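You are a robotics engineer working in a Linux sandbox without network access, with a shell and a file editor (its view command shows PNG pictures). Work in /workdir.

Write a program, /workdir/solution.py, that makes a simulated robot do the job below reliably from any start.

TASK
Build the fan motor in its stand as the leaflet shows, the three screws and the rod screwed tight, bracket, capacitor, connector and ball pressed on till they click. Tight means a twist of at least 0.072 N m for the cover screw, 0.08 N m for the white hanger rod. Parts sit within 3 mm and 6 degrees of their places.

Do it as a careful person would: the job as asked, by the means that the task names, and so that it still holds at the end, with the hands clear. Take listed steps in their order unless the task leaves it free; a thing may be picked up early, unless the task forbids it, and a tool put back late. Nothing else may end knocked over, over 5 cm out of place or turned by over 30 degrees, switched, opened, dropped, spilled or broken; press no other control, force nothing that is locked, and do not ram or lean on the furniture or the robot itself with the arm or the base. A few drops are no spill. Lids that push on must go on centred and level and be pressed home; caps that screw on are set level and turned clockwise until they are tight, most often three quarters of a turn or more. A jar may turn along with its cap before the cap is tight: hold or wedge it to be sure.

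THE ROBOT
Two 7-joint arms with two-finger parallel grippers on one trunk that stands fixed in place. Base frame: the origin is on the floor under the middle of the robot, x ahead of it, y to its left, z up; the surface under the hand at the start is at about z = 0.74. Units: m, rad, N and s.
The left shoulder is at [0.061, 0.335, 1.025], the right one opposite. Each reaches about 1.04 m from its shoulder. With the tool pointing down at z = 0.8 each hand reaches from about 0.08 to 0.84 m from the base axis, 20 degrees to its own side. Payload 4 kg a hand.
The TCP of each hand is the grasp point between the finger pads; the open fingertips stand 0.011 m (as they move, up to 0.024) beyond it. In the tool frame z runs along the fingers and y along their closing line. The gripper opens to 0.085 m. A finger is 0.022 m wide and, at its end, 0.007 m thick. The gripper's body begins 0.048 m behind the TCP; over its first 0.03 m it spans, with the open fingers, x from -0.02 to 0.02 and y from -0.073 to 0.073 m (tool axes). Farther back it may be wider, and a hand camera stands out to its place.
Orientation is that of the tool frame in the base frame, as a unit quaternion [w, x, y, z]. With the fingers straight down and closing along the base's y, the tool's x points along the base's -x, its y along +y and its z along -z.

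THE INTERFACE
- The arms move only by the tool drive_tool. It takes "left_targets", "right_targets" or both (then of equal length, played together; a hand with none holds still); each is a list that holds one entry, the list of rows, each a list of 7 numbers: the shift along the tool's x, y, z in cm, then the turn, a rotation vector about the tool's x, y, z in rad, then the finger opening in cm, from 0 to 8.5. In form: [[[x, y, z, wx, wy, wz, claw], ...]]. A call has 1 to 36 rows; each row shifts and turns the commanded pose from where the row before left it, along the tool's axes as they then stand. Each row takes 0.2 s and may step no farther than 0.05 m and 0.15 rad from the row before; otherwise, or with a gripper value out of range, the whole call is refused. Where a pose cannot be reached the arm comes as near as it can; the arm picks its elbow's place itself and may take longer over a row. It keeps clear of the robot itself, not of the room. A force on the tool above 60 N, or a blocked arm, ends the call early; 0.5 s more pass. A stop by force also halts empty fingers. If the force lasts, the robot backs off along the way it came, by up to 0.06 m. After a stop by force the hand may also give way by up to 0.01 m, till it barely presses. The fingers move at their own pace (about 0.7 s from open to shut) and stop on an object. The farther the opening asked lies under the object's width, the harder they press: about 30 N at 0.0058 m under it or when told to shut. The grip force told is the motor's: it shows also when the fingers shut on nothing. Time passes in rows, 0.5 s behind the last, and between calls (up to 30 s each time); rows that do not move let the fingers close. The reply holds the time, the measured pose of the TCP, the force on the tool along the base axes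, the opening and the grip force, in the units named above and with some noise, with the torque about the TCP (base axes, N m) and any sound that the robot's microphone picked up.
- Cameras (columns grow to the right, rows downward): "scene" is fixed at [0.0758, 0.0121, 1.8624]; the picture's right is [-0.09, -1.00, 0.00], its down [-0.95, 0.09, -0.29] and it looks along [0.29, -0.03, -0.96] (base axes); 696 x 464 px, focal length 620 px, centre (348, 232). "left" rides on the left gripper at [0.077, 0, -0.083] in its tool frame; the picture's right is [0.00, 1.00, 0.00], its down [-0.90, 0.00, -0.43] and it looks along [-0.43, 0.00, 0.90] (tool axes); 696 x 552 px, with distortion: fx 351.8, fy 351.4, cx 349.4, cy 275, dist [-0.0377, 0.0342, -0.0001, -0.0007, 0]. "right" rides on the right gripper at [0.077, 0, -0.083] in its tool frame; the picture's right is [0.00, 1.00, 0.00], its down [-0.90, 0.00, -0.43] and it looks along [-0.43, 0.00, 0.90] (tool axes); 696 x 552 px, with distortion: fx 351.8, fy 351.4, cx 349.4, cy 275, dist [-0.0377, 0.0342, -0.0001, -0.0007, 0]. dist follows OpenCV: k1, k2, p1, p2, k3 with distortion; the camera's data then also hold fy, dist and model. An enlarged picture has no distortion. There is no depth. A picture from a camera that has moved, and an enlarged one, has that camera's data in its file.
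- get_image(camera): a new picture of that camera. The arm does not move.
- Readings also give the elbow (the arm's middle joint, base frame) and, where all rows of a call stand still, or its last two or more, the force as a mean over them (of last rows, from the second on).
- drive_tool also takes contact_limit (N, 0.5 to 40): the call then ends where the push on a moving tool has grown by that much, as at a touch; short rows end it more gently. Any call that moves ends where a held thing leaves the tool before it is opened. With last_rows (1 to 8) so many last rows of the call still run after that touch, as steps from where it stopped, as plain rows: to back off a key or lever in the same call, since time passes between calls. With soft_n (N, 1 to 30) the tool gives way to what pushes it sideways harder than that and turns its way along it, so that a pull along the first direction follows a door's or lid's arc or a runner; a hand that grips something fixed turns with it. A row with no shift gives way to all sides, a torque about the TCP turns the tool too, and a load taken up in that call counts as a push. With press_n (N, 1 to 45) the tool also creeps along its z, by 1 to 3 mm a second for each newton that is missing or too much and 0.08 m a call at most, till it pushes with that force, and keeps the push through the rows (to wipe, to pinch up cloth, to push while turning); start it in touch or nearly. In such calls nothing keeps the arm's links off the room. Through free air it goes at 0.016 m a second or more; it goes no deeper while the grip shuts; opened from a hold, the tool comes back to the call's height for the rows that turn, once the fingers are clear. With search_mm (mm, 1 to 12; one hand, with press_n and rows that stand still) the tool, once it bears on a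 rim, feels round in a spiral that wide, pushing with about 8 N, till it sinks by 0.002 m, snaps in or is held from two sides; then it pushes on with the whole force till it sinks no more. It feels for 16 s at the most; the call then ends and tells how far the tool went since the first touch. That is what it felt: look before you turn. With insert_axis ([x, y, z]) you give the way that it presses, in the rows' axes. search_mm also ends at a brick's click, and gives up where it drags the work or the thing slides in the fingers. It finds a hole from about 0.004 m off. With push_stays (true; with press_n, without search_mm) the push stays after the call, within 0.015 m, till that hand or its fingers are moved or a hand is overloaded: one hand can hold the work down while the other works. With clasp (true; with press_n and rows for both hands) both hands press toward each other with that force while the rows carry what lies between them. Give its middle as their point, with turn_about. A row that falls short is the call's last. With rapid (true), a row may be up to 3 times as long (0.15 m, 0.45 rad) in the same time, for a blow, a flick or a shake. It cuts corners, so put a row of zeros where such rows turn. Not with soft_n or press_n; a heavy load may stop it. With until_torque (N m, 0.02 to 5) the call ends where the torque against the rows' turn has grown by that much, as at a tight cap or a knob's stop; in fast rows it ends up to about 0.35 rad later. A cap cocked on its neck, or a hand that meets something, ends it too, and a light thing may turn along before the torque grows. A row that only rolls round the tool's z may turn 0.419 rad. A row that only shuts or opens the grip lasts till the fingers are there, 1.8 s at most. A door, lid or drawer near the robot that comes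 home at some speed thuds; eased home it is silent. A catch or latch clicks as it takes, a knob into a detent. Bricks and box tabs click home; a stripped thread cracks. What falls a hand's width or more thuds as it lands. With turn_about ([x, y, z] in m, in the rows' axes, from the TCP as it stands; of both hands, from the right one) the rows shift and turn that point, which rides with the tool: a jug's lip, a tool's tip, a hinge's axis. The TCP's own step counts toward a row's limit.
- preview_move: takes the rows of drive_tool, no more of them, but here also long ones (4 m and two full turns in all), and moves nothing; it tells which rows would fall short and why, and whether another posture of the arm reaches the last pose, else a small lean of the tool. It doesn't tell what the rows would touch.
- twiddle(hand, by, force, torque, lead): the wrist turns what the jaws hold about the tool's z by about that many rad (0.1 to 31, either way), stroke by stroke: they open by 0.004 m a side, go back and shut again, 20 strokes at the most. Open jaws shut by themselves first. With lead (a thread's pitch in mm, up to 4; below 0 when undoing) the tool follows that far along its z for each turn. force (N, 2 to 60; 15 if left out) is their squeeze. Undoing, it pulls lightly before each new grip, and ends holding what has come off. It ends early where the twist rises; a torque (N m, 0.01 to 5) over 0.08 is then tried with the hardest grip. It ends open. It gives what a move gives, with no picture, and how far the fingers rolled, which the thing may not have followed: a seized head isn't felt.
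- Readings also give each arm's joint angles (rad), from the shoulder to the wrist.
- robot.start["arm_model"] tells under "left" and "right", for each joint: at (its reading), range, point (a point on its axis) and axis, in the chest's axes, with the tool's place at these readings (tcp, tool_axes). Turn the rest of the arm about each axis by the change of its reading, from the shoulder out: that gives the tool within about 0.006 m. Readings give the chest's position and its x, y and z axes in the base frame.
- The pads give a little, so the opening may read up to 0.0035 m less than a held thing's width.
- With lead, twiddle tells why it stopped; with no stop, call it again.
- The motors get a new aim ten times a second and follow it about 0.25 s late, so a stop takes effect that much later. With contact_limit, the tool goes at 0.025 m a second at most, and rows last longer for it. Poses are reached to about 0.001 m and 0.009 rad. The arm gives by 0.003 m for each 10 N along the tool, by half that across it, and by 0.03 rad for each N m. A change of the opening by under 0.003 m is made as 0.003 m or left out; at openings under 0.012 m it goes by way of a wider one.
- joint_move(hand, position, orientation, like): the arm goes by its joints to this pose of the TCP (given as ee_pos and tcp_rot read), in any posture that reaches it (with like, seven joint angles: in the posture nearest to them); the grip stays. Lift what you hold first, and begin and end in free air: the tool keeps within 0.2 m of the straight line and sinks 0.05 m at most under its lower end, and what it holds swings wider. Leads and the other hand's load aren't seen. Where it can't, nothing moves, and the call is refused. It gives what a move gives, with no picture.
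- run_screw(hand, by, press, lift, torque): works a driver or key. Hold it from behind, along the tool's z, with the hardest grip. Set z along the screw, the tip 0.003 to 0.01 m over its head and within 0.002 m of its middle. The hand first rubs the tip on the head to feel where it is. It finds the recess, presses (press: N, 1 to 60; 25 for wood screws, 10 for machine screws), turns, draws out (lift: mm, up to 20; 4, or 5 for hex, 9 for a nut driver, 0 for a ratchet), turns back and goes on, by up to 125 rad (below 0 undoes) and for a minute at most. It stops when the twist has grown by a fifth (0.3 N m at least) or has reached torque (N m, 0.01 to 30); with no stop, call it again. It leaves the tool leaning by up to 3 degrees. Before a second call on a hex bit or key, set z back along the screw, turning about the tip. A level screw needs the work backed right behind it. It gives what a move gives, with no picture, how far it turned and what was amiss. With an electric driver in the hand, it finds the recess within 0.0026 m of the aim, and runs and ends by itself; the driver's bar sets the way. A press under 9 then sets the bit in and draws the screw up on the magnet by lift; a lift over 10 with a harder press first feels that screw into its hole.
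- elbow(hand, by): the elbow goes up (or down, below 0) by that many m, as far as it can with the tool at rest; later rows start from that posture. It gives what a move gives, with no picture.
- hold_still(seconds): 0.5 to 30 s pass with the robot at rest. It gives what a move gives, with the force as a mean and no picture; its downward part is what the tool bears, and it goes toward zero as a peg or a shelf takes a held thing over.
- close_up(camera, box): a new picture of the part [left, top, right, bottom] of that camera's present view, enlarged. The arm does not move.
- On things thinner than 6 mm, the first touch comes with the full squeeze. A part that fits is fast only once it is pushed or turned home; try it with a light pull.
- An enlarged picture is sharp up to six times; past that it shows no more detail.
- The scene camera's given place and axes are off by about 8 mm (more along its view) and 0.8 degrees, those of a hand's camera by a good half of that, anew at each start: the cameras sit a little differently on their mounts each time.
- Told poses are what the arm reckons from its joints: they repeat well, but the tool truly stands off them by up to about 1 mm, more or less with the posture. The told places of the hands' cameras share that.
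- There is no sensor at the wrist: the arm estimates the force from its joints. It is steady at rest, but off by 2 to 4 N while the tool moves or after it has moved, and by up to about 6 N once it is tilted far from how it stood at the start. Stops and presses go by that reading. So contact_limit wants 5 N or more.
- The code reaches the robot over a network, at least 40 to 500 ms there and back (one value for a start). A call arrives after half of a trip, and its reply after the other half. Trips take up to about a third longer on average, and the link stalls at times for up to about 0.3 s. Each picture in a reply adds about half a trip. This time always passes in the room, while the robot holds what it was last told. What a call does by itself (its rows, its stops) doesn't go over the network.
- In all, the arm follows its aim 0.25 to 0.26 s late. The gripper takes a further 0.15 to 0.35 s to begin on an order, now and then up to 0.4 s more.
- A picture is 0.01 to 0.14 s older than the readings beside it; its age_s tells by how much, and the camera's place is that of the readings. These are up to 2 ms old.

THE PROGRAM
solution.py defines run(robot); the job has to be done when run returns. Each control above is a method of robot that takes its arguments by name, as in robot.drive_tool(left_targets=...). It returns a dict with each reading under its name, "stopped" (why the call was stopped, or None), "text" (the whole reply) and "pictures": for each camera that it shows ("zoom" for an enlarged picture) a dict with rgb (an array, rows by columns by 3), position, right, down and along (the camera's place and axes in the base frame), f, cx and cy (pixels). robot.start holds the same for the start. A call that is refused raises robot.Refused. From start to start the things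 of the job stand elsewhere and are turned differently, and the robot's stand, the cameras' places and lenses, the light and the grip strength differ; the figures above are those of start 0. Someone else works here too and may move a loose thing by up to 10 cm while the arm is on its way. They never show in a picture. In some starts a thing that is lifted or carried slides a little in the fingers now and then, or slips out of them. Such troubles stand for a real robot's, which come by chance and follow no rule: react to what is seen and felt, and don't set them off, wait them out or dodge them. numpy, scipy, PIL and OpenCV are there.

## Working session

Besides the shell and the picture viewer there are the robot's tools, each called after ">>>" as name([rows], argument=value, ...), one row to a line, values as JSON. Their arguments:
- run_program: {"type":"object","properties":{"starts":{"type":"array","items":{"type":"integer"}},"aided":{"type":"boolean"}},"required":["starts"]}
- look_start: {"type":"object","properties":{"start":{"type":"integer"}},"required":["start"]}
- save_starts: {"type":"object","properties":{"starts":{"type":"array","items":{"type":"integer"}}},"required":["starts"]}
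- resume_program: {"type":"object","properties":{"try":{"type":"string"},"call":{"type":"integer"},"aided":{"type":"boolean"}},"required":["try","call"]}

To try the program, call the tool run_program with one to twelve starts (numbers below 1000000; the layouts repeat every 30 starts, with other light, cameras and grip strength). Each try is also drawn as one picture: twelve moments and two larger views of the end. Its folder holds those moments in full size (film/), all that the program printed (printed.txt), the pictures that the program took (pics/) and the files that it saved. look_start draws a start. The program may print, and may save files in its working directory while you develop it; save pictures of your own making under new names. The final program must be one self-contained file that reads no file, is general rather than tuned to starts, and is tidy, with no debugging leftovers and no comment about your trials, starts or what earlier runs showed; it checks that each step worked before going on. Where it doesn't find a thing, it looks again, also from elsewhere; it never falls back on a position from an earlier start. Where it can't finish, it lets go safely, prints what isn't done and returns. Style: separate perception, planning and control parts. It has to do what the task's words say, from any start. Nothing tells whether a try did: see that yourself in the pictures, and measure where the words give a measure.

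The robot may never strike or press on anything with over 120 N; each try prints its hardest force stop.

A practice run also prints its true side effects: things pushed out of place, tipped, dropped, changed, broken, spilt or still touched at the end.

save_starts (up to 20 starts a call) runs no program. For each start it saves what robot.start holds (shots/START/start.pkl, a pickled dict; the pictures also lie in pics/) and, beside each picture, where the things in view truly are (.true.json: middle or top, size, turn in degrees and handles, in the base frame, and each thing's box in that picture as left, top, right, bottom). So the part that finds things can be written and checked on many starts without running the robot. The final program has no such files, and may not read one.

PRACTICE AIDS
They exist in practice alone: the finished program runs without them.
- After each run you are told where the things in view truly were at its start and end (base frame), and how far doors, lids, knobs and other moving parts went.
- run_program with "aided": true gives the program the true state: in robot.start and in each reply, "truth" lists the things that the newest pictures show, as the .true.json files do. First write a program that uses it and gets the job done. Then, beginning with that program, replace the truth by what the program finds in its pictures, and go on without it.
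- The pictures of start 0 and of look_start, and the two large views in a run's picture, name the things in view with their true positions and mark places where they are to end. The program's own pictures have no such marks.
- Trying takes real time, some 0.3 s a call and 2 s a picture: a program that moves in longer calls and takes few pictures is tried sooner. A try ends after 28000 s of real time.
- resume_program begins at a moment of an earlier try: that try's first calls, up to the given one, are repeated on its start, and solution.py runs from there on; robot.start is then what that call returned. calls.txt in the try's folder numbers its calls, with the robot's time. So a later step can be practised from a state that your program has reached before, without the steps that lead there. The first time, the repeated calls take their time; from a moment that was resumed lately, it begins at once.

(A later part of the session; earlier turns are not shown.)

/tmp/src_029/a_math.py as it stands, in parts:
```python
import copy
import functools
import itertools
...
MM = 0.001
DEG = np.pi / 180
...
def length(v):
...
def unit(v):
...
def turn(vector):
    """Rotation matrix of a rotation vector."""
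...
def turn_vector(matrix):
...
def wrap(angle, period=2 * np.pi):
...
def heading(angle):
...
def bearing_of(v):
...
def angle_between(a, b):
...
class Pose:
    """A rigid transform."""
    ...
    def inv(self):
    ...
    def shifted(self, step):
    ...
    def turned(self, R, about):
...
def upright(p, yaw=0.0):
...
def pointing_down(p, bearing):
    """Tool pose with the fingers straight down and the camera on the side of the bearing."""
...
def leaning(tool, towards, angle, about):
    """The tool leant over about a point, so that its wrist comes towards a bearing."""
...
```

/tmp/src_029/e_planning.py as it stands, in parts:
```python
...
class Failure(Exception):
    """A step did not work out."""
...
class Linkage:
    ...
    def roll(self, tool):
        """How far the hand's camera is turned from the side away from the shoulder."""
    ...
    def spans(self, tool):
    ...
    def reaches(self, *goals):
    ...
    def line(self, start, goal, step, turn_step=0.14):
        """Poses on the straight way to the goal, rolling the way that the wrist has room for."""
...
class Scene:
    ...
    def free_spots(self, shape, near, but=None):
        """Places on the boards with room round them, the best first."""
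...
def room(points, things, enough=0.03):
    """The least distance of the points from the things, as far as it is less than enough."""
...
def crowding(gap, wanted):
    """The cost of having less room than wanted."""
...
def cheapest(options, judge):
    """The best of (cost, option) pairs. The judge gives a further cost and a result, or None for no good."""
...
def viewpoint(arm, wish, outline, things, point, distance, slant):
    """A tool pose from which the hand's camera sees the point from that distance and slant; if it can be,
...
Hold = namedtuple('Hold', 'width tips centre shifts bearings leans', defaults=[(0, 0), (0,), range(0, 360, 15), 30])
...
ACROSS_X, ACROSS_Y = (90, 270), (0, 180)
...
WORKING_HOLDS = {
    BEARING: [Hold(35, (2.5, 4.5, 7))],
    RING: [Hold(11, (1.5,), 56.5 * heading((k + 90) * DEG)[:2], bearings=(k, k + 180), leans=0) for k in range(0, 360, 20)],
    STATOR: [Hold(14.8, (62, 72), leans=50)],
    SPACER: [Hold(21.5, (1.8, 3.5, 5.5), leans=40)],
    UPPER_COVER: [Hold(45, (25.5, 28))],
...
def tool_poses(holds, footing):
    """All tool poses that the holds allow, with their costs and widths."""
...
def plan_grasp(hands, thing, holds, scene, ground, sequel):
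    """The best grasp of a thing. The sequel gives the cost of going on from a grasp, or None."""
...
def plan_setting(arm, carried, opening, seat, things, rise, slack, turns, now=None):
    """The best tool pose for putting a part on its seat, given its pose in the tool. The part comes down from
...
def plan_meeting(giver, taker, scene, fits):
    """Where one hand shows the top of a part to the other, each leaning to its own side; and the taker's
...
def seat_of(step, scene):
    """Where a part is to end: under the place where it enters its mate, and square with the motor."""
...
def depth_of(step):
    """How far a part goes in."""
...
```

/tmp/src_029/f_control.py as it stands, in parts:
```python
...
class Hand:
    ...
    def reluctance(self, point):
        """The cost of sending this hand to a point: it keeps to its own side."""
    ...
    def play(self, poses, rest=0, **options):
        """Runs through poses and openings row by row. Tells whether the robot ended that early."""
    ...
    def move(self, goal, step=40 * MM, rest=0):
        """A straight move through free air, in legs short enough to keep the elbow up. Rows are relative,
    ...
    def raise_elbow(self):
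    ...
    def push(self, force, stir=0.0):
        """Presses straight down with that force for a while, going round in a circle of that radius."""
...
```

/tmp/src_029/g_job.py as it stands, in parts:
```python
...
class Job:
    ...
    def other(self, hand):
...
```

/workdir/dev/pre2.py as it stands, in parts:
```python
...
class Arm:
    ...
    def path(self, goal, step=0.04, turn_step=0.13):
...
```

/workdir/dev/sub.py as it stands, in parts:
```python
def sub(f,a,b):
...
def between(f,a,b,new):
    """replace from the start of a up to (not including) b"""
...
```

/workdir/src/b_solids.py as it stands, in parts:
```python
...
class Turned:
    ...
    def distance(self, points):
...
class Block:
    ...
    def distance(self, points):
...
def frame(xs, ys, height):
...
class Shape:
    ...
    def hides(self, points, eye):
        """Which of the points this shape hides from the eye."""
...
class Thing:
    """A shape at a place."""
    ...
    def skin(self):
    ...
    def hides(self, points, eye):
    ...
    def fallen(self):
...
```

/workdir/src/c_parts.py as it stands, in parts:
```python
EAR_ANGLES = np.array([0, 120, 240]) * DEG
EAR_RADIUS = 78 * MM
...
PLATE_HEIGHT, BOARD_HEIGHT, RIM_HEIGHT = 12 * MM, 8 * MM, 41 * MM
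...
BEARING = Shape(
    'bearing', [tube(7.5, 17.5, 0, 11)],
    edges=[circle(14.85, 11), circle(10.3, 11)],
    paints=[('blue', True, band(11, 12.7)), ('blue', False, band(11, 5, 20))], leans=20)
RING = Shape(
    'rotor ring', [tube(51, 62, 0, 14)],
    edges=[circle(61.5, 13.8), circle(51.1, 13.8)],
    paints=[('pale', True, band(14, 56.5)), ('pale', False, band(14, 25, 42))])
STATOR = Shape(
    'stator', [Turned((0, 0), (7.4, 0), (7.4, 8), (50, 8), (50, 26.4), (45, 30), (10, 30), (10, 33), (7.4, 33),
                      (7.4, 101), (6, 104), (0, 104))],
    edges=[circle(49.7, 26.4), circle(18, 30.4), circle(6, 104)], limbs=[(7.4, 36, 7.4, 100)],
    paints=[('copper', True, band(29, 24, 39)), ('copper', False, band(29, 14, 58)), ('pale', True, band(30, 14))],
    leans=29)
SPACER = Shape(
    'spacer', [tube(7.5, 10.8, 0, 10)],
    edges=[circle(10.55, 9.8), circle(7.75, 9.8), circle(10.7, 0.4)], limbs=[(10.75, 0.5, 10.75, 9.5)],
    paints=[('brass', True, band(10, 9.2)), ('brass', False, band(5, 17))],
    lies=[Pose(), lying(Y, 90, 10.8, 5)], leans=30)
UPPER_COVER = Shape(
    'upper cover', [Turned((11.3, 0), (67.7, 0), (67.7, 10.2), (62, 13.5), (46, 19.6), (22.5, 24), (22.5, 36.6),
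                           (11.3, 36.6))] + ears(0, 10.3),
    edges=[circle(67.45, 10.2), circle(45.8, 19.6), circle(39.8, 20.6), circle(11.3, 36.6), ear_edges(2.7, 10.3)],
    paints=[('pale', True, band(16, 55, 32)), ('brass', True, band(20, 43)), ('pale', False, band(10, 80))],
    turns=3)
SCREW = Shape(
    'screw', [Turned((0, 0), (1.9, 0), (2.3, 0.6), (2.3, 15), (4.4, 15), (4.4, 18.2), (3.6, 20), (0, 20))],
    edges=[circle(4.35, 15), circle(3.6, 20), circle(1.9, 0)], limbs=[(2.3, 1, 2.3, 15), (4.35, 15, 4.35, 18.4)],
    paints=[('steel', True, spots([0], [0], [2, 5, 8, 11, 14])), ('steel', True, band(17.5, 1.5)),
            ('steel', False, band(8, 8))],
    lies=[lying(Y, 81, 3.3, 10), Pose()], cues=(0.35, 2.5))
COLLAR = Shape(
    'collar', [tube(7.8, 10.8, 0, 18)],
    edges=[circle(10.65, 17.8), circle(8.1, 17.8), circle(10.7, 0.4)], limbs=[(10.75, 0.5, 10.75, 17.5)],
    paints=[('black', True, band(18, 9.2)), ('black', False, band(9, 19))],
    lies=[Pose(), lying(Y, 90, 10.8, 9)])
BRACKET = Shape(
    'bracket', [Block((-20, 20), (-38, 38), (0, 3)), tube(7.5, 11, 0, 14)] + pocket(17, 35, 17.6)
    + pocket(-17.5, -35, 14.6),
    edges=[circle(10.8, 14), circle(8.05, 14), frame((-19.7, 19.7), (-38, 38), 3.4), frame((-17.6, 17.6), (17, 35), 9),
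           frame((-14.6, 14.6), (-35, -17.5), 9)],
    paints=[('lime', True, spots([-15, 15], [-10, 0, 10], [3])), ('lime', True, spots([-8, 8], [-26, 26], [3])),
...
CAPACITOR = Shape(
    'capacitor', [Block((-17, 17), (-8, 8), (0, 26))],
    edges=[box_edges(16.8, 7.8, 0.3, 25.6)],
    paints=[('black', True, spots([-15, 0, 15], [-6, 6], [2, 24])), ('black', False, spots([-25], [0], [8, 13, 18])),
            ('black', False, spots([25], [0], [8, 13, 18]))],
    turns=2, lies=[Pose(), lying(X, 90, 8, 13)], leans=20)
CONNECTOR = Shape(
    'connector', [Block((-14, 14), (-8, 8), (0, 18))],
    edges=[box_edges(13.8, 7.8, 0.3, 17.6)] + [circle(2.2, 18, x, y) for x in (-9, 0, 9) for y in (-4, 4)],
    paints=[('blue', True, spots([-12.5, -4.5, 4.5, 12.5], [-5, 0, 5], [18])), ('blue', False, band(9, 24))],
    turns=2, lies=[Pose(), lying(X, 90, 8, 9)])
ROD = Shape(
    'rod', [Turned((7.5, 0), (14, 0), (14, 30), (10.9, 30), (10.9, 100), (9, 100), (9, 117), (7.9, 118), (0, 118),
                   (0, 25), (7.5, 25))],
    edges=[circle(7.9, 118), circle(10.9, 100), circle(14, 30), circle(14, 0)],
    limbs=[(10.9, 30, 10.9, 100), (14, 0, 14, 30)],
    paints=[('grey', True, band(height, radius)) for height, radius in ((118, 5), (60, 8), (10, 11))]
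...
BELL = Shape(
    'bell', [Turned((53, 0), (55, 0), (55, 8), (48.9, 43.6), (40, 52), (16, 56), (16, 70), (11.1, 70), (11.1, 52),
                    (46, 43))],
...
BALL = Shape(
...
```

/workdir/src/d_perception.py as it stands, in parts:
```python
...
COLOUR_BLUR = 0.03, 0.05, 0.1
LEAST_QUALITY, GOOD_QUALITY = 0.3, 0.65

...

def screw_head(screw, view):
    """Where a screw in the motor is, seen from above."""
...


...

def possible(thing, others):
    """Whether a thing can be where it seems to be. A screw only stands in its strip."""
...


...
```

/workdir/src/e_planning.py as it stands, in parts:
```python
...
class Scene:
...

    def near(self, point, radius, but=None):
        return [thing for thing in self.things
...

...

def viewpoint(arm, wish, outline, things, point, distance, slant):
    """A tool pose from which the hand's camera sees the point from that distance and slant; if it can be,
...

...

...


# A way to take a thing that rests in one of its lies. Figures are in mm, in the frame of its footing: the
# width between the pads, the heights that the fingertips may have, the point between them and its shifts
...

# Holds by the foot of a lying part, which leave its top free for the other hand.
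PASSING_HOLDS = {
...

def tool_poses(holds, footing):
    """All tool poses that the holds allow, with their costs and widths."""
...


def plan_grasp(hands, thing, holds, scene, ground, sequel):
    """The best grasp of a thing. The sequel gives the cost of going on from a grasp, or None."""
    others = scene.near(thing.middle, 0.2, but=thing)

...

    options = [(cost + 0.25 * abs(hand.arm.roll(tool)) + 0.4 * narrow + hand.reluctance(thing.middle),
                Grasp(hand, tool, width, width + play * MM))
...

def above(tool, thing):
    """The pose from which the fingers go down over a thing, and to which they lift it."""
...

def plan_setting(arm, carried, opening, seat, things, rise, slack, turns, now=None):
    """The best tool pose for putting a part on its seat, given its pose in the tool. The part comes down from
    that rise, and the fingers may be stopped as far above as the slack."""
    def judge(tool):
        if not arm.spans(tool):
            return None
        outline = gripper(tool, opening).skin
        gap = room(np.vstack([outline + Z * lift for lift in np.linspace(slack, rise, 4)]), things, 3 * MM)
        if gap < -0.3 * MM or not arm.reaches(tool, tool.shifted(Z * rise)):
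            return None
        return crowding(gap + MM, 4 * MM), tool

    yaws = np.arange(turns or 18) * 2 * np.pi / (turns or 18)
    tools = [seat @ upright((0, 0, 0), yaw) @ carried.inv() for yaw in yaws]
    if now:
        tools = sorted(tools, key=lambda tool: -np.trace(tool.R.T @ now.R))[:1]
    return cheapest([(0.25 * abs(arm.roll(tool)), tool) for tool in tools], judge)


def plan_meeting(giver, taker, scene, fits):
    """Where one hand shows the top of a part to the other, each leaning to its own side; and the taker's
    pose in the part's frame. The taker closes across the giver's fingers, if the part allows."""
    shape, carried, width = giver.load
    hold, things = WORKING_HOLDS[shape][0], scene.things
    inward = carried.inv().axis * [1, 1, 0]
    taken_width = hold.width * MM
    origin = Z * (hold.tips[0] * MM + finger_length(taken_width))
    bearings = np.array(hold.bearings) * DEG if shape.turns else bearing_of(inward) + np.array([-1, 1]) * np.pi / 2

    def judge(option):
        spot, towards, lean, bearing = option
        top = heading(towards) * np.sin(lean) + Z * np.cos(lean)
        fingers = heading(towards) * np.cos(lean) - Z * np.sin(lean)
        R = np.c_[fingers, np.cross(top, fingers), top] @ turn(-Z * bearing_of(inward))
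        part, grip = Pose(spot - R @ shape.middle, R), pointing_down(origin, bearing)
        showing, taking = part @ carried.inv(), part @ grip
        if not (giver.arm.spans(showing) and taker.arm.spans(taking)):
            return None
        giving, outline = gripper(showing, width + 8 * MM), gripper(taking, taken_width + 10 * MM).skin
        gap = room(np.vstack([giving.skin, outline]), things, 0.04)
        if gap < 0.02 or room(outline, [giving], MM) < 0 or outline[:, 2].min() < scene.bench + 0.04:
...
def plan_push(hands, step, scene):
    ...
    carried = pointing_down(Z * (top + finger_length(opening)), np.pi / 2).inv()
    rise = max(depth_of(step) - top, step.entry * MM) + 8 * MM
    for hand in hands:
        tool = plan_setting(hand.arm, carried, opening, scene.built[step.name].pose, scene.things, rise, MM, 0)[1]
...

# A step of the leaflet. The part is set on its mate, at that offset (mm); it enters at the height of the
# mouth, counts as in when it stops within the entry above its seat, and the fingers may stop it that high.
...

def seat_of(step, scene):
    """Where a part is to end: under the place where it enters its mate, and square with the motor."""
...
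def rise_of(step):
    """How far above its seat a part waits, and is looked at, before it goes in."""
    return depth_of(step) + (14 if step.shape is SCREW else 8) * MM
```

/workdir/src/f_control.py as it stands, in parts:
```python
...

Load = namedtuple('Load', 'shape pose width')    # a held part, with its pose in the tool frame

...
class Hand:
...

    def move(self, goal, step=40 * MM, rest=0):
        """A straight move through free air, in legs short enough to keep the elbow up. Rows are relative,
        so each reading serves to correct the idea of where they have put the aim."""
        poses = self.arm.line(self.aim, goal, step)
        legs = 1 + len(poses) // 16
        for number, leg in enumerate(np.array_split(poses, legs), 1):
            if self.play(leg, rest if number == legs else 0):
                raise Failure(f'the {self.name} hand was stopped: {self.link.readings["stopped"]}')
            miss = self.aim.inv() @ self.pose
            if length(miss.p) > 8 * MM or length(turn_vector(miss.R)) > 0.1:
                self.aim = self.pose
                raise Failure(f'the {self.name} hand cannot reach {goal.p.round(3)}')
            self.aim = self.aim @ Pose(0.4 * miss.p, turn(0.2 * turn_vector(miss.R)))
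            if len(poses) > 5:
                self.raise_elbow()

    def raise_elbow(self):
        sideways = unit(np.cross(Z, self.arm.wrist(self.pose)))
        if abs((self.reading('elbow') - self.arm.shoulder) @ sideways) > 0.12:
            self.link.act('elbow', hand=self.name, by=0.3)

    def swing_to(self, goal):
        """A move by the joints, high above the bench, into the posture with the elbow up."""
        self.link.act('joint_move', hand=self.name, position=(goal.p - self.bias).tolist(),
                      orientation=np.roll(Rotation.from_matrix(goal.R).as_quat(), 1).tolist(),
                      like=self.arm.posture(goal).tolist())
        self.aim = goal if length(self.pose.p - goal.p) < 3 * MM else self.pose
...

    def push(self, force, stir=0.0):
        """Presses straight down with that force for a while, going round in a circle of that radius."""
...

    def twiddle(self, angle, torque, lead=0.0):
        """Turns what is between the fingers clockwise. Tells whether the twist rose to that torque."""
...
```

```bash
cd /workdir && python3 --version && grep -n "def spot" -A16 /tmp/src_029/d_perception.py; ls runs | tail -20; grep -h "inspect" runs/029_*/log.txt | cut -c1-220 | head -50
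```

```text
Python 3.13.15
244:def spot(shape, guess, views):
245-    """The pose of a thing that is known to within a few millimetres."""
246-    shifts = np.array(list(itertools.product(np.arange(-4, 4.1, 0.8) * MM, repeat=3)))
247-    scores = sum(view.edge_score(shape, guess, shifts, 0.4 * MM) for view in views)
248-    return fit(shape, guess.shifted(shifts[scores.argmax()]), views, MM, (3 * MM,) * 3 + (0.05,) * 3)
249-
250-
251-def held_pose(thing, tool, view, may_slide):
252-    """Where a thing is between the fingers. One view tells little of depth, so the thing is taken to have
253-    slid or turned only where that clearly explains the picture better."""
254-    shape = thing.shape
255-
256-    def score(pose):
257-        return view.edge_score(shape, pose)[0]
258-
259-    kept = fit(shape, thing.pose, [view], 1.5 * MM, SWUNG if shape is SCREW or shape.size > 0.035 else HELD, tool.R)
260-    starts = [kept]
025_start0
025_start2
026_start0
026_start3
026_start5
026_start6
027_start0
028_start0
029_start1
029_start10
029_start11
029_start15
029_start17
029_start19
029_start2
029_start22
029_start3
029_start4
029_start5
029_start7
  93   195 inspect lower bearing miss (-0.6 -0.3 0.0) [0.88, 0.88] free (-0.0 -0.0 0.5) tilt 1.3 [0.89, 0.92] truth d(-0.9 -0.1 1.1) t0 y-109.0
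  89   204 inspect lower bearing miss (0.5 -0.1 0.0) [0.93, 0.93] free (0.1 -0.0 0.6) tilt 1.0 [0.93, 0.94] truth d(-0.4 0.6 0.6) t0 y-87.0
 118   260 inspect rotor ring miss (-0.6 -0.5 0.0) [0.9, 0.81] free (0.2 -0.2 0.5) tilt 0.2 [0.9, 0.82] truth d(-0.2 0.1 0.6) t0 y-130.0
 147   319 inspect stator miss (0.2 0.5 0.0) [0.88, 0.82] free (-0.1 0.2 0.2) tilt 0.6 [0.88, 0.81] truth d(0.6 0.8 0.6) t0 y-130.0
 176   376 inspect spacer miss (0.3 -0.4 -0.0) [0.84, 0.79] free (-0.2 0.4 -0.8) tilt 2.0 [0.85, 0.8] truth d(-0.2 0.5 0.6) t0 y-130.0
 216   455 inspect upper bearing miss (-0.2 -0.2 0.0) [0.82, 0.92] free (0.5 0.6 -0.6) tilt 3.4 [0.9, 0.82] truth d(0.5 0.5 1.1) t0 y-123.0
 244   514 inspect upper cover miss (0.2 -0.4 0.0) [0.84, 0.84] free (0.4 0.1 1.1) tilt 0.3 [0.86, 0.81] truth d(-9.4 -0.0 0.9) t0 y-91.0
  96   256 inspect lower bearing miss (-0.1 -0.3 0.0) [0.87, 0.83] free (-0.1 0.1 0.4) tilt 1.4 [0.88, 0.88] truth d(0.5 0.1 0.4) t0 y-110.0
 125   312 inspect rotor ring miss (0.0 -0.1 -0.0) [0.93, 0.84] free (-0.0 -0.6 0.4) tilt 0.4 [0.93, 0.87] truth d(0.9 -0.8 0.4) t0 y-129.0
 154   373 inspect stator miss (0.5 0.2 0.0) [0.88, 0.68] free (0.6 -1.1 3.6) tilt 1.4 [0.72, 0.74] truth d(0.9 -0.3 0.4) t0 y-128.0
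 184   435 inspect spacer miss (0.1 -0.4 -0.0) [0.82, 0.77] free (-0.2 0.2 -0.5) tilt 1.4 [0.84, 0.79] truth d(1.1 -0.9 0.4) t0 y12.0
 214   493 inspect upper bearing miss (0.4 -0.1 -0.0) [0.88, 0.89] free (-0.3 0.2 -0.3) tilt 1.1 [0.88, 0.89] truth d(0.4 -0.5 0.9) t0 y-109.0
 242   553 inspect upper cover miss (0.5 -0.3 0.0) [0.88, 0.87] free (0.2 0.0 0.6) tilt 0.2 [0.88, 0.86] truth d(-8.8 -0.3 0.7) t0 y-90.0
  92   184 inspect lower bearing miss (0.4 -0.0 0.0) [0.94, 0.93] free (-0.1 -0.1 0.5) tilt 1.0 [0.93, 0.96] truth d(0.7 0.8 0.4) t0 y-89.0
 121   233 inspect rotor ring miss (-0.6 0.7 0.0) [0.93, 0.87] free (0.0 -0.1 0.1) tilt 0.3 [0.94, 0.88] truth d(0.5 -0.1 0.4) t0 y-148.0
 150   284 inspect stator miss (-0.2 0.2 -0.0) [0.65, 0.87] free (0.4 0.3 2.8) tilt 1.2 [0.73, 0.83] truth d(0.5 0.1 0.4) t0 y122.0
 179   336 inspect spacer miss (-0.5 0.4 -0.0) [0.78, 0.79] free (0.3 -0.1 -0.4) tilt 3.5 [0.81, 0.74] truth d(0.8 0.0 0.4) t0 y-106.0
 239   427 inspect upper bearing miss (-0.8 0.9 0.0) [0.38, 0.92] free (0.3 0.4 -0.4) tilt 2.1 [0.52, 0.9] truth d(-0.1 -0.2 0.9) t0 y-102.0
 267   478 inspect upper cover miss (-0.0 -0.6 0.0) [0.7, 0.89] free (1.0 0.7 1.2) tilt 0.1 [0.91, 0.63] truth d(-10.1 -0.5 0.7) t0 y-91.0
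  91   164 inspect lower bearing miss (0.1 0.4 0.0) [0.91, 0.52] free (0.3 0.0 1.5) tilt 1.1 [0.93, 0.46] truth d(1.2 -0.3 0.3) t0 y-111.0
 161   272 inspect rotor ring miss (-0.7 0.2 -0.0) [0.93, 0.84] free (-0.4 0.2 -0.4) tilt 0.9 [0.91, 0.83] truth d(1.2 -0.7 0.3) t0 y-125.0
 190   322 inspect stator miss (0.1 0.5 0.0) [0.88, 0.79] free (-0.4 0.4 1.6) tilt 1.4 [0.84, 0.75] truth d(1.0 -1.2 0.3) t0 y86.0
 219   366 inspect spacer miss (0.4 0.1 0.0) [0.7, 0.8] free (-0.1 -0.4 0.3) tilt 2.3 [0.69, 0.79] truth d(1.6 -1.0 0.3) t0 y-129.0
 249   411 inspect upper bearing miss (-0.1 0.3 0.0) [0.49, 0.94] free (0.2 1.0 -1.2) tilt 3.8 [0.72, 0.78] truth d(1.0 -1.0 0.8) t0 y-111.0
 277   456 inspect upper cover miss (0.1 -0.1 0.0) [0.91, 0.63] free (0.3 -0.0 1.2) tilt 0.0 [0.91, 0.52] truth d(-8.7 -0.6 0.6) t0 y-91.0
 620  1238 inspect collar miss (0.3 -0.1 0.0) [0.74, 0.75] free (-0.0 0.6 -0.1) tilt 1.9 [0.75, 0.74] truth d(1.0 -0.6 0.3) t0 y-146.0
 652  1290 inspect bracket miss (1.0 0.6 -0.0) [0.83, 0.74] free (-0.2 -0.1 -1.0) tilt 0.2 [0.82, 0.74] truth d(0.8 0.1 0.3) t0 y-89.0
 740  1444 inspect capacitor miss (-0.3 -0.3 -0.0) [0.5, 0.66] free (0.9 -0.0 1.2) tilt 0.8 [0.6, 0.61] truth d(0.1 -0.5 0.3) t0 y-91.0
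```

```bash
cd /workdir && cat > /tmp/ed1.py <<'EOF'
import sys; sys.path.insert(0,'dev')
from sub import *
sub('a','import copy\n','import contextlib\nimport copy\n')

# ---- perception
between('d','def held_pose(','def screw_head(','''def held_pose(thing, tool, views):
    """Where a thing is between the fingers. The first view, the hand's own, tells that best, but not whether the
    thing has slid along the fingers or swung between them. A view from the side does, if it is by more than a little."""
    shape, pose = thing.shape, thing.pose
    seen = spot(shape, pose, views, 3 * MM)
    if seen.quality < GOOD_QUALITY:
        seen = max(seen, spot(shape, pose, views, 7 * MM, swings(tool.R[:, 1])),
                   key=lambda trial: trial.quality + 0.04 * (trial is seen))
    if len(views) > 1 and seen.quality > LEAST_QUALITY:
        swung, slid = seen.pose.R @ pose.R.T, (seen.middle - thing.middle) @ tool.R
        if length(turn_vector(swung)) * shape.size > 0.8 * MM:
            pose = pose.turned(swung, thing.middle)
        pose = pose.shifted(tool.R @ (slid * [1, 1, abs(slid[2]) > 1.2 * MM]))
    return fit(shape, pose, views[:1], 1.2 * MM, HELD, tool.R)


''')
sub('d','''def possible(thing, others):''','''def find_on_stand(views, shape, motor, known):
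    """A thing that has fallen onto the stand or into the motor, in a list; or an empty list."""
    for view in views:
        view.explain([])
    floors = motor.p[2] + np.array([PLATE_HEIGHT - RIM_HEIGHT, -20 * MM, 0, 25 * MM, 55 * MM])
    guesses = [pose for view in views for floor in floors for pose in sightings(view, shape, floor, 2, (motor.p, 0.1))]
    guesses = sorted(guesses, key=lambda pose: -evidence(shape, pose, views))[:8]
    things = [perched(shape, guess, views) for guess in guesses]
    best = finest(thing for thing in things if possible(thing, [other for other in known if other.shape is shape]))
    return [best] if best and best.quality > FAIR_QUALITY else []


def possible(thing, others):''')
sub('d','LEAST_QUALITY, GOOD_QUALITY = 0.3, 0.65','LEAST_QUALITY, FAIR_QUALITY, GOOD_QUALITY = 0.3, 0.5, 0.65')

# ---- planning
sub('e','''    def near(self, point, radius, but=None):''','''    def over_stand(self, point):
        return np.abs(point - self.motor.p)[:2].max() < 0.095

    def near(self, point, radius, but=None):''')
between('e','def viewpoint(','# A way to take a thing','''def viewpoint(arm, wish, outline, things, point, distance, slant, drawback):
    """A tool pose from which the hand's camera sees the point from that distance and slant; if it can be,
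    with the camera on the side of the wished bearing, and at a place that has little drawback."""
    azimuth = arm.azimuth(point)

    def judge(option):
        bearing, lean, farther = option
        eye = point + (distance + farther) * (heading(bearing) * np.sin(slant) + Z * np.cos(slant))
        tool = pointing_down(Z, bearing)
        tool = leaning(tool.shifted(eye - tool @ CAMERA_ON_TOOL.p), bearing, max(slant - 32 * DEG, 0), eye)
        tool = leaning(tool, azimuth + np.pi, lean, eye)
        seen = (tool @ CAMERA_ON_TOOL).inv() @ point
        if not arm.spans(tool) or not -0.45 < seen[1] / seen[2] < 0.33 or abs(seen[0] / seen[2]) > 0.5:
            return None
        if room(tool @ outline, things) < 15 * MM or not arm.reaches(tool):
            return None
        return drawback(eye), tool

    bearings = [wish] + [azimuth + k * 20 * DEG for k in range(-8, 9)]
    options = [(1.5 * abs(wrap(bearing - wish)) + 2 * lean + 12 * farther, (bearing, lean, farther))
               for bearing in bearings for lean in np.arange(0, 41, 8) * DEG for farther in (0, 0.03, 0.07, 0.12)]
    tool = cheapest(options, judge)[1]
    if tool is None:
        raise Failure(f'{point.round(3)} cannot be looked at')
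    return tool


def plan_look(arm, outline, things, point, distance, slant, bearing):
    """A viewpoint from which nothing hides the point."""
    others = [thing for thing in things if thing.distance(point[None])[0] > 12 * MM]
    return viewpoint(arm, bearing, outline, things, point, distance, slant,
                     lambda eye: 2 * any(thing.hides(point[None], eye)[0] for thing in others))


def plan_side_look(arm, outline, things, part, holder):
    """A viewpoint that shows much of a part in the holder's fingers, and across the sight of the holder's camera."""
    own_sight = unit(holder.pose @ CAMERA_ON_TOOL.p - part.middle)

    def drawback(eye):
        edges = part.pose @ part.shape.outline(part.pose.inv() @ eye)[:, :3]
        return 4 * holder.hides(edges, eye).mean() + 2 * max(unit(eye - part.middle) @ own_sight, 0) ** 2

    return viewpoint(arm, arm.side * 110 * DEG, outline, things, part.middle, 0.23 + part.shape.size, 58 * DEG, drawback)


''')
between('e','# Holds by the foot of a lying part','def tool_poses(','''# Holds for a part that has fallen over. A screw is taken by its foot, to be passed to the other hand. The other
# parts are taken near their tops with the fingers aslant, to be stood upright.
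FALLEN_HOLDS = {
    SCREW: [Hold(5, (0.7,), (-13, 0), bearings=ACROSS_Y, leans=0)],
    SPACER: [Hold(21.5, (8, 9.5), (5.7, 0), bearings=ACROSS_Y, leans=55)],
    COLLAR: [Hold(21.5, (8, 9.5), (x, 0), bearings=ACROSS_Y, leans=55) for x in (4, 7)],
    CAPACITOR: [Hold(34, (8, 10), (0, -6), bearings=ACROSS_X, leans=55)],
    CONNECTOR: [Hold(28, (8, 10), (0, -4.5), bearings=ACROSS_X, leans=55)],
    ROD: [Hold(21.8, (8, 10), (10, 0), bearings=ACROSS_Y, leans=55)],
}

# Holds that only serve to lay a part down where there is more room; upright and fallen.
SHIFTING_HOLDS = {
    (RING, False): [hold._replace(tips=(8.5,)) for hold in WORKING_HOLDS[RING]],
    (SCREW, True): [Hold(8.8, (0.7, 2.5), (x, 0), bearings=ACROSS_Y, leans=10) for x in (0, 8, 15)]
    + [Hold(20, (0.7,), bearings=ACROSS_X, shifts=(0, -7, 7), leans=10)],
    (BRACKET, False): [Hold(39.4, (1.5,), (0, y), bearings=ACROSS_X) for y in (0, -25, 25)],
    (CAPACITOR, False): [Hold(16, (12, 18), bearings=ACROSS_Y, shifts=(0, -10, 10))],
    (CAPACITOR, True): [Hold(34, (3, 8, 11), bearings=ACROSS_X, shifts=(0, -10, 10, -16, 16)),
                        Hold(26, (3, 8, 11), bearings=ACROSS_Y, shifts=(0, -10, 10, -18, 18))],
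    (CONNECTOR, False): [Hold(16, (8, 12), bearings=ACROSS_Y, shifts=(0, -10, 10))],
    (CONNECTOR, True): [Hold(18, (3, 8, 11), bearings=ACROSS_Y, shifts=(0, -10, 10))],
}


''')
sub('e','''def plan_grasp(hands, thing, holds, scene, ground, sequel):
    """The best grasp of a thing. The sequel gives the cost of going on from a grasp, or None."""''','''def plan_grasp(hands, thing, holds, scene, ground, sequel, whim):
    """The best grasp of a thing. The sequel gives the cost of going on from a grasp, or None; the whim
    gives a cost by chance, so that a grasp that has failed is not tried over and over."""''')
sub('e','''0.4 * narrow + hand.reluctance(thing.middle),''','''0.4 * narrow + hand.reluctance(thing.middle) + whim(),''')
sub('e','''def above(tool, thing):''','''def cost_of_righting(grasp, thing):
    """The cost of standing a fallen thing upright with a grasp, or None if the gripper would meet the ground."""
    tool = thing.pose.inv() @ grasp.tool
    gap, lean = gripper(tool, grasp.width + 8 * MM).skin[:, 2].min(), angle_between(tool.axis, -Z)
    if gap < 1.5 * MM or lean > 58 * DEG:
        return None
    return crowding(gap, 4 * MM) + 3 * lean


def above(tool, thing):''')
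between('e','def plan_setting(','def plan_meeting(','''def plan_setting(arm, carried, opening, seat, things, rise, slack, turns, now=None):
    """The best tool pose for putting a part on its seat, given its pose in the tool. The part comes down from
    that rise, and the fingers may be stopped as far above as the slack. The hand's camera is best on the side
    away from the other hand."""
    def judge(tool):
        if not arm.spans(tool):
            return None
        outline = gripper(tool, opening).skin
        gap = room(np.vstack([outline + Z * lift for lift in np.linspace(slack, rise, 4)]), things, 3 * MM)
        if gap < -0.3 * MM or not arm.reaches(tool, tool.shifted(Z * rise)):
            return None
        return crowding(gap + MM, 4 * MM), tool

    yaws = np.arange(turns or 18) * 2 * np.pi / (turns or 18)
    tools = [seat @ upright((0, 0, 0), yaw) @ carried.inv() for yaw in yaws]
    if now:
        tools = sorted(tools, key=lambda tool: -np.trace(tool.R.T @ now.R))[:1]
    return cheapest([(0.25 * abs(arm.roll(tool) - 0.8 * arm.side), tool) for tool in tools], judge)


def plan_laying(hand, resting, scene, useful):
    """The tool pose for laying a held part down so that it rests in that way; if it can be, where the part
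    will be of use as it then lies."""
    shape, carried, width = hand.load
    options = []
    for rank, place in enumerate(scene.free_spots(shape, hand.pose.p)[:72:6]):
        for yaw in np.arange(8) * np.pi / 4:
            tool = upright(place, yaw) @ resting @ carried.inv()
            wrist_out = max(-tool.axis @ heading(hand.arm.azimuth(place)), 0)
            options.append((0.2 * rank + 0.25 * abs(hand.arm.roll(tool)) + wrist_out, tool))

    def judge(tool):
        outline = np.vstack([gripper(tool, width + 8 * MM).skin, tool @ carried @ shape.skin])
        gap = room(np.vstack([outline, outline + Z * 0.03]), scene.things, 0.015)
        if gap < 4 * MM or not hand.arm.reaches(tool, tool.shifted(Z * 0.05)):
            return None
        return crowding(gap, 0.015) + 3 * (not useful(Thing(shape, tool @ carried))), tool

    tool = cheapest(options, judge)[1]
    if tool is None:
        raise Failure(f'there is no room to lay down the {shape.name}')
    return tool


''')
sub('e','''pose in the part's frame. The taker closes across the giver's fingers, if the part allows."""''','''pose in the part's frame. The taker closes across the giver's fingers."""''')
sub('e','''    bearings = np.array(hold.bearings) * DEG if shape.turns else bearing_of(inward) + np.array([-1, 1]) * np.pi / 2
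''','''    bearings = bearing_of(inward) + np.array([-1, 1]) * np.pi / 2
''')
sub('e','''    rise = max(depth_of(step) - top, step.entry * MM) + 8 * MM
''','''    rise = depth_of(step) + 6 * MM
''')
between('e','# A step of the leaflet.','def seat_of(','''# A step of the leaflet. The part is set on its mate, at that offset (mm), and enters at the height of the mouth.
# It counts as in when it stops within the entry above its seat; from within the drop it slides in by itself.
Step = namedtuple('Step', 'name shape mate offset mouth entry drop finish')


def leaflet_steps():
    screws = [Step(f'screw {k + 1}', SCREW, 'upper cover', (*(EAR_RADIUS / MM * heading(angle))[:2], -4.7), 10.3, 7.5, 7.5,
                   'tighten screw') for k, angle in enumerate(EAR_ANGLES)]
    return [
        Step('lower bearing', BEARING, 'lower cover', (0, 0, -23.5), -16, 6, 6, None),
        Step('rotor ring', RING, 'lower cover', (0, 0, -7), 0, 8, 8, None),
        Step('stator', STATOR, 'lower bearing', (0, 0, 2.5), 23, 2.5, 2.5, None),
        Step('spacer', SPACER, 'stator', (0, 0, 33), 104, 2.5, 50, None),
        Step('upper bearing', BEARING, 'stator', (0, 0, 43), 104, 2.5, 40, None),
        Step('upper cover', UPPER_COVER, 'lower cover', (0, 0, 0), 72, 2.5, 20, None),
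        *screws,
        Step('collar', COLLAR, 'stator', (0, 0, 54), 104, 2, 30, None),
        Step('bracket', BRACKET, 'stator', (0, 0, 72), 104, 4, 12, 'snap'),
        Step('capacitor', CAPACITOR, 'bracket', (0, 26, 3), 9, 4, 4, 'snap'),
        Step('connector', CONNECTOR, 'bracket', (0, -26, 3), 9, 4, 4, 'snap'),
        Step('rod', ROD, 'stator', (0, 0, 87), 104, 12, 12, 'tighten rod'),
        Step('bell', BELL, 'rod', (0, 0, -23), 118, 18, 50, None),
        Step('ball', BALL, 'rod', (0, 0, 100), 118, 6, 6, 'snap'),
    ]


''')
sub('e',"return depth_of(step) + (14 if step.shape is SCREW else 8) * MM","return depth_of(step) + 14 * MM")

# ---- hand
between('f','    def move(self, goal','    def raise_elbow','''    def move(self, goal, step=40 * MM, rest=0):
        """A straight move through free air. If the hand misses its aim, it takes its bearings and goes on."""
        if not (self.follow(goal, step, rest, 3 * MM) or self.follow(goal, step, rest, 8 * MM)):
            raise Failure(f'the {self.name} hand cannot reach {goal.p.round(3)}')

    def follow(self, goal, step, rest, tolerance):
        """Goes in legs short enough to keep the elbow up. Rows are relative, so each reading serves to correct
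        the idea of where they have put the aim. Tells whether the hand kept to that aim."""
        poses = self.arm.line(self.aim, goal, step)
        legs = 1 + len(poses) // 16
        for number, leg in enumerate(np.array_split(poses, legs), 1):
            if self.play(leg, rest if number == legs else 0):
                raise Failure(f'the {self.name} hand was stopped: {self.link.readings["stopped"]}')
            miss = self.aim.inv() @ self.pose
            if length(miss.p) > tolerance or length(turn_vector(miss.R)) > 0.1:
                self.aim = self.pose
                return False
            self.aim = self.aim @ Pose(0.4 * miss.p, turn(0.2 * turn_vector(miss.R)))
            if len(poses) > 5:
                self.raise_elbow()
        return True

    def back_off(self, way):
        self.move(self.aim @ Pose(-Z * way))

''')
between('f','    def push(self','    def twiddle','''    def push(self, force, stir=0.0, aside=0 * Z):
        """Presses straight down with that force for a while, and eases off. To stir, it goes round in a
        circle of that radius, about a point that may lie aside."""
        centre = self.aim.shifted(aside)
        circle_ = [centre, *(centre.shifted(stir * heading(k * np.pi / 4)) for k in range(10)), centre]
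        if not self.play(circle_ if stir else [], 3 if stir else 8, press_n=force, insert_axis=(-Z @ self.aim.R).tolist()):
            pressed = self.pose
            self.aim = pressed.shifted(-Z * force * ARM_GIVE)
            self.play([pressed], rest=1)
        self.aim = self.pose

''')
sub('f',"Load = namedtuple(","ARM_GIVE = 0.3 * MM     # for each newton along the tool\n\nLoad = namedtuple(")
EOF
python3 /tmp/ed1.py; grep -h "pushed" -A2 runs/029_start5/log.txt | cut -c1-200
```

```text
 642  1274   pushed 20 0.00 (518.4 58.1 860.7) F [-1.5 -2.8 17.8] False
 643  1276 !! drive_tool ['heard: snap']
 643  1276   pushed 30 0.00 (518.1 58.1 858.7) F [-5.3 -6.2 29.1] True
 645  1280 PRINT bracket: the right hand cannot reach [0.5 0.1 0.9]
 652  1290 inspect bracket miss (1.0 0.6 -0.0) [0.83, 0.74] free (-0.2 -0.1 -1.0) tilt 0.2 [0.82, 0.74] truth d(0.8 0.1 0.3) t0 y-89.0
--
 673  1324   pushed 20 0.00 (518.7 88.6 873.8) F [-2.6 -3.4 19.6] False
 674  1326   pushed 30 0.00 (518.8 88.7 873.6) F [-4.2 -4.2 29.2] False
 676  1330 PRINT capacitor: the right hand cannot reach [0.5 0.1 0.9]
 681  1338   sank right left 0.00 at (518.5 84.3 881.7) F [1.4 0.8 3.3]
--
 731  1431   pushed 20 0.00 (518.9 68.3 869.6) F [-4.9  2.5 19.3] True
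 733  1434 PRINT capacitor: the left hand cannot reach [0.5 0.1 0.9]
 740  1444 inspect capacitor miss (-0.3 -0.3 -0.0) [0.5, 0.66] free (0.9 -0.0 1.2) tilt 0.8 [0.6, 0.61] truth d(0.1 -0.5 0.3) t0 y-91.0
--
 765  1487   pushed 20 0.00 (519.9 35.2 873.6) F [-2.2 -4.2 19.1] False
 766  1490   pushed 30 0.00 (520.3 35.8 872.6) F [-4.6 -4.2 28.6] False
 768  1493 PRINT connector: the right hand cannot reach [0.5 0.  0.9]
 774  1504   sank right left 11.80 at (518.5 29.7 882.9) F [0.3 0.2 0. ]
 775  1506   pushed 22 0.00 (519.1 29.6 882.6) F [-5.7 -5.4 21.8] False
 776  1508   pushed 32 0.00 (519.2 29.7 882.5) F [-7.3 -8.  31.5] False
 777  1511   pushed 42 0.00 (519.8 29.6 882.3) F [-10.3 -10.9  42.2] False
 779  1513   sank right left 11.90 at (521.2 30.1 882.9) F [-0.2  1.5  2. ]
 780  1514   gauged 5.90
```

```bash
cd /workdir && W=210 dev/lg 029_start5 652 800 "moved (left|right)" | head -120
```

```text
 652 1290 inspect bracket miss (1.0 0.6 0) [0.83, 0.74] free (-0.2 -0.1 -1.0) tilt 0.2 [0.82, 0.74] truth d(0.8 0.1 0.3) t0 y-89.0
 652 1290 ===== capacitor cpu 106
 658 1297 examined right capacitor q 0.71 (514.3 -198.4 761.3) yaw 0.5 moved (-1.0 1.9 -1.9) truth d(1.3 -0.4 0.3) t0 y-90.0
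 658 1297 grasp work right in footing (0.0 0.0 33.0) lean 0 tilt 0 roll 74 open 48.00
 662 1304 hover (-0.1 0.2 0) edge 0.95
 663 1307 sank right left 0.00 at (514.6 -198.4 781.0)
 665 1310 picked opening 33.90 in hand (0.0 0 33.1) grip 34.30
 669 1316 regard capacitor shift (-1.7 0.0 2.9) turn 2.0 edge 0.83 free (0 0.1) 0.0 0.83 truth d(0.5 -2.8 -2.4) t0 y-88.0
 669 1316 remeasured bracket (0.1 0.8 0.0) yaw 1.3 edges [0.82]
 672 1321 sank right left 11.80 at (518.6 86.7 875.1)
 672 1321 over seat 3.80
 672 1321 over seat 3.80
 673 1324 pushed 20 0.00 (518.7 88.6 873.8)
 674 1326 pushed 30 0.00 (518.8 88.7 873.6)
 676 1330 PRINT capacitor: the right hand cannot reach [0.5 0.1 0.9]
 681 1338 sank right left 0.00 at (518.5 84.3 881.7)
 682 1339 gauged -6.00
 682 1339 PRINT capacitor: the capacitor is not on its seat
 688 1352 recognised 0 of 1 
 710 1388 recognised 1 of 1 capacitor 0.64 698,119;
 716 1405 examined left capacitor q 0.66 (694.5 121.6 753.3) yaw 147.0 moved (-4.5 1.8 5.3) truth d(0.5 -0.4 0.3) t0 y-124.0
 716 1405 grasp work left in footing (0.0 14.5 34.5) lean 30 tilt 30 roll -90 open 38.50
 720 1411 hover (0.1 -0.9 0) edge 0.96
 721 1414 sank left left 0.00 at (686.5 109.4 774.4)
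 723 1418 picked opening 33.90 in hand (4.6 0.0 37.1) grip 34.80
 727 1423 regard capacitor shift (0.6 0 0) turn 0.0 edge 0.59 free (0.2 -0.2) 0.1 0.59 truth d(0.2 -0.3 -0.2) t0 y-90.0
 727 1423 remeasured bracket (-0.1 -2.1 0) yaw 0.8 edges [0.49]
 730 1428 sank left left 9.00 at (518.8 68.5 871.0)
 730 1428 over seat 1.00
 730 1428 over seat 1.00
 731 1431 !! drive_tool ['heard: snap']
 731 1431 pushed 20 0.00 (518.9 68.3 869.6)
 733 1434 PRINT capacitor: the left hand cannot reach [0.5 0.1 0.9]
 740 1444 inspect capacitor miss (-0.3 -0.3 0) [0.5, 0.66] free (0.9 0 1.2) tilt 0.8 [0.6, 0.61] truth d(0.1 -0.5 0.3) t0 y-91.0
 740 1444 ===== connector cpu 114
 749 1460 examined right connector q 0.83 (529.4 -304.6 757.3) yaw 67.4 moved (0.3 0.7 0) truth d(1.4 -0.6 0.3) t0 y157.0
 749 1460 grasp work right in footing (0.0 0 32.0) lean 0 tilt 0 roll -26 open 42.00
 753 1465 hover (-0.2 0.1 0.0) edge 0.88
 754 1468 sank right left 0.00 at (529.4 -304.5 780.4)
 756 1471 picked opening 28.20 in hand (0.1 0 32.1) grip 34.70
 761 1480 regard connector shift (-5.8 0.0 6.3) turn -0.5 edge 0.50 free (0.0 0.0) 0.2 0.50 truth d(0.1 -5.2 -6.0) t0 y-89.0
 761 1480 remeasured bracket (0.2 0 0.0) yaw -0.7 edges [0.5]
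 764 1485 sank right left 8.00 at (519.5 35.1 873.8)
 764 1485 over seat 0.00
 764 1485 over seat 0.00
 765 1487 pushed 20 0.00 (519.9 35.2 873.6)
 766 1490 pushed 30 0.00 (520.3 35.8 872.6)
 768 1493 PRINT connector: the right hand cannot reach [0.5 0. 0.9]
 774 1504 sank right left 11.80 at (518.5 29.7 882.9)
 775 1506 pushed 22 0.00 (519.1 29.6 882.6)
 776 1508 pushed 32 0.00 (519.2 29.7 882.5)
 777 1511 pushed 42 0.00 (519.8 29.6 882.3)
 779 1513 sank right left 11.90 at (521.2 30.1 882.9)
 780 1514 gauged 5.90
 780 1514 PRINT connector: the connector is not on its seat
 783 1518 recognised 0 of 1 
```

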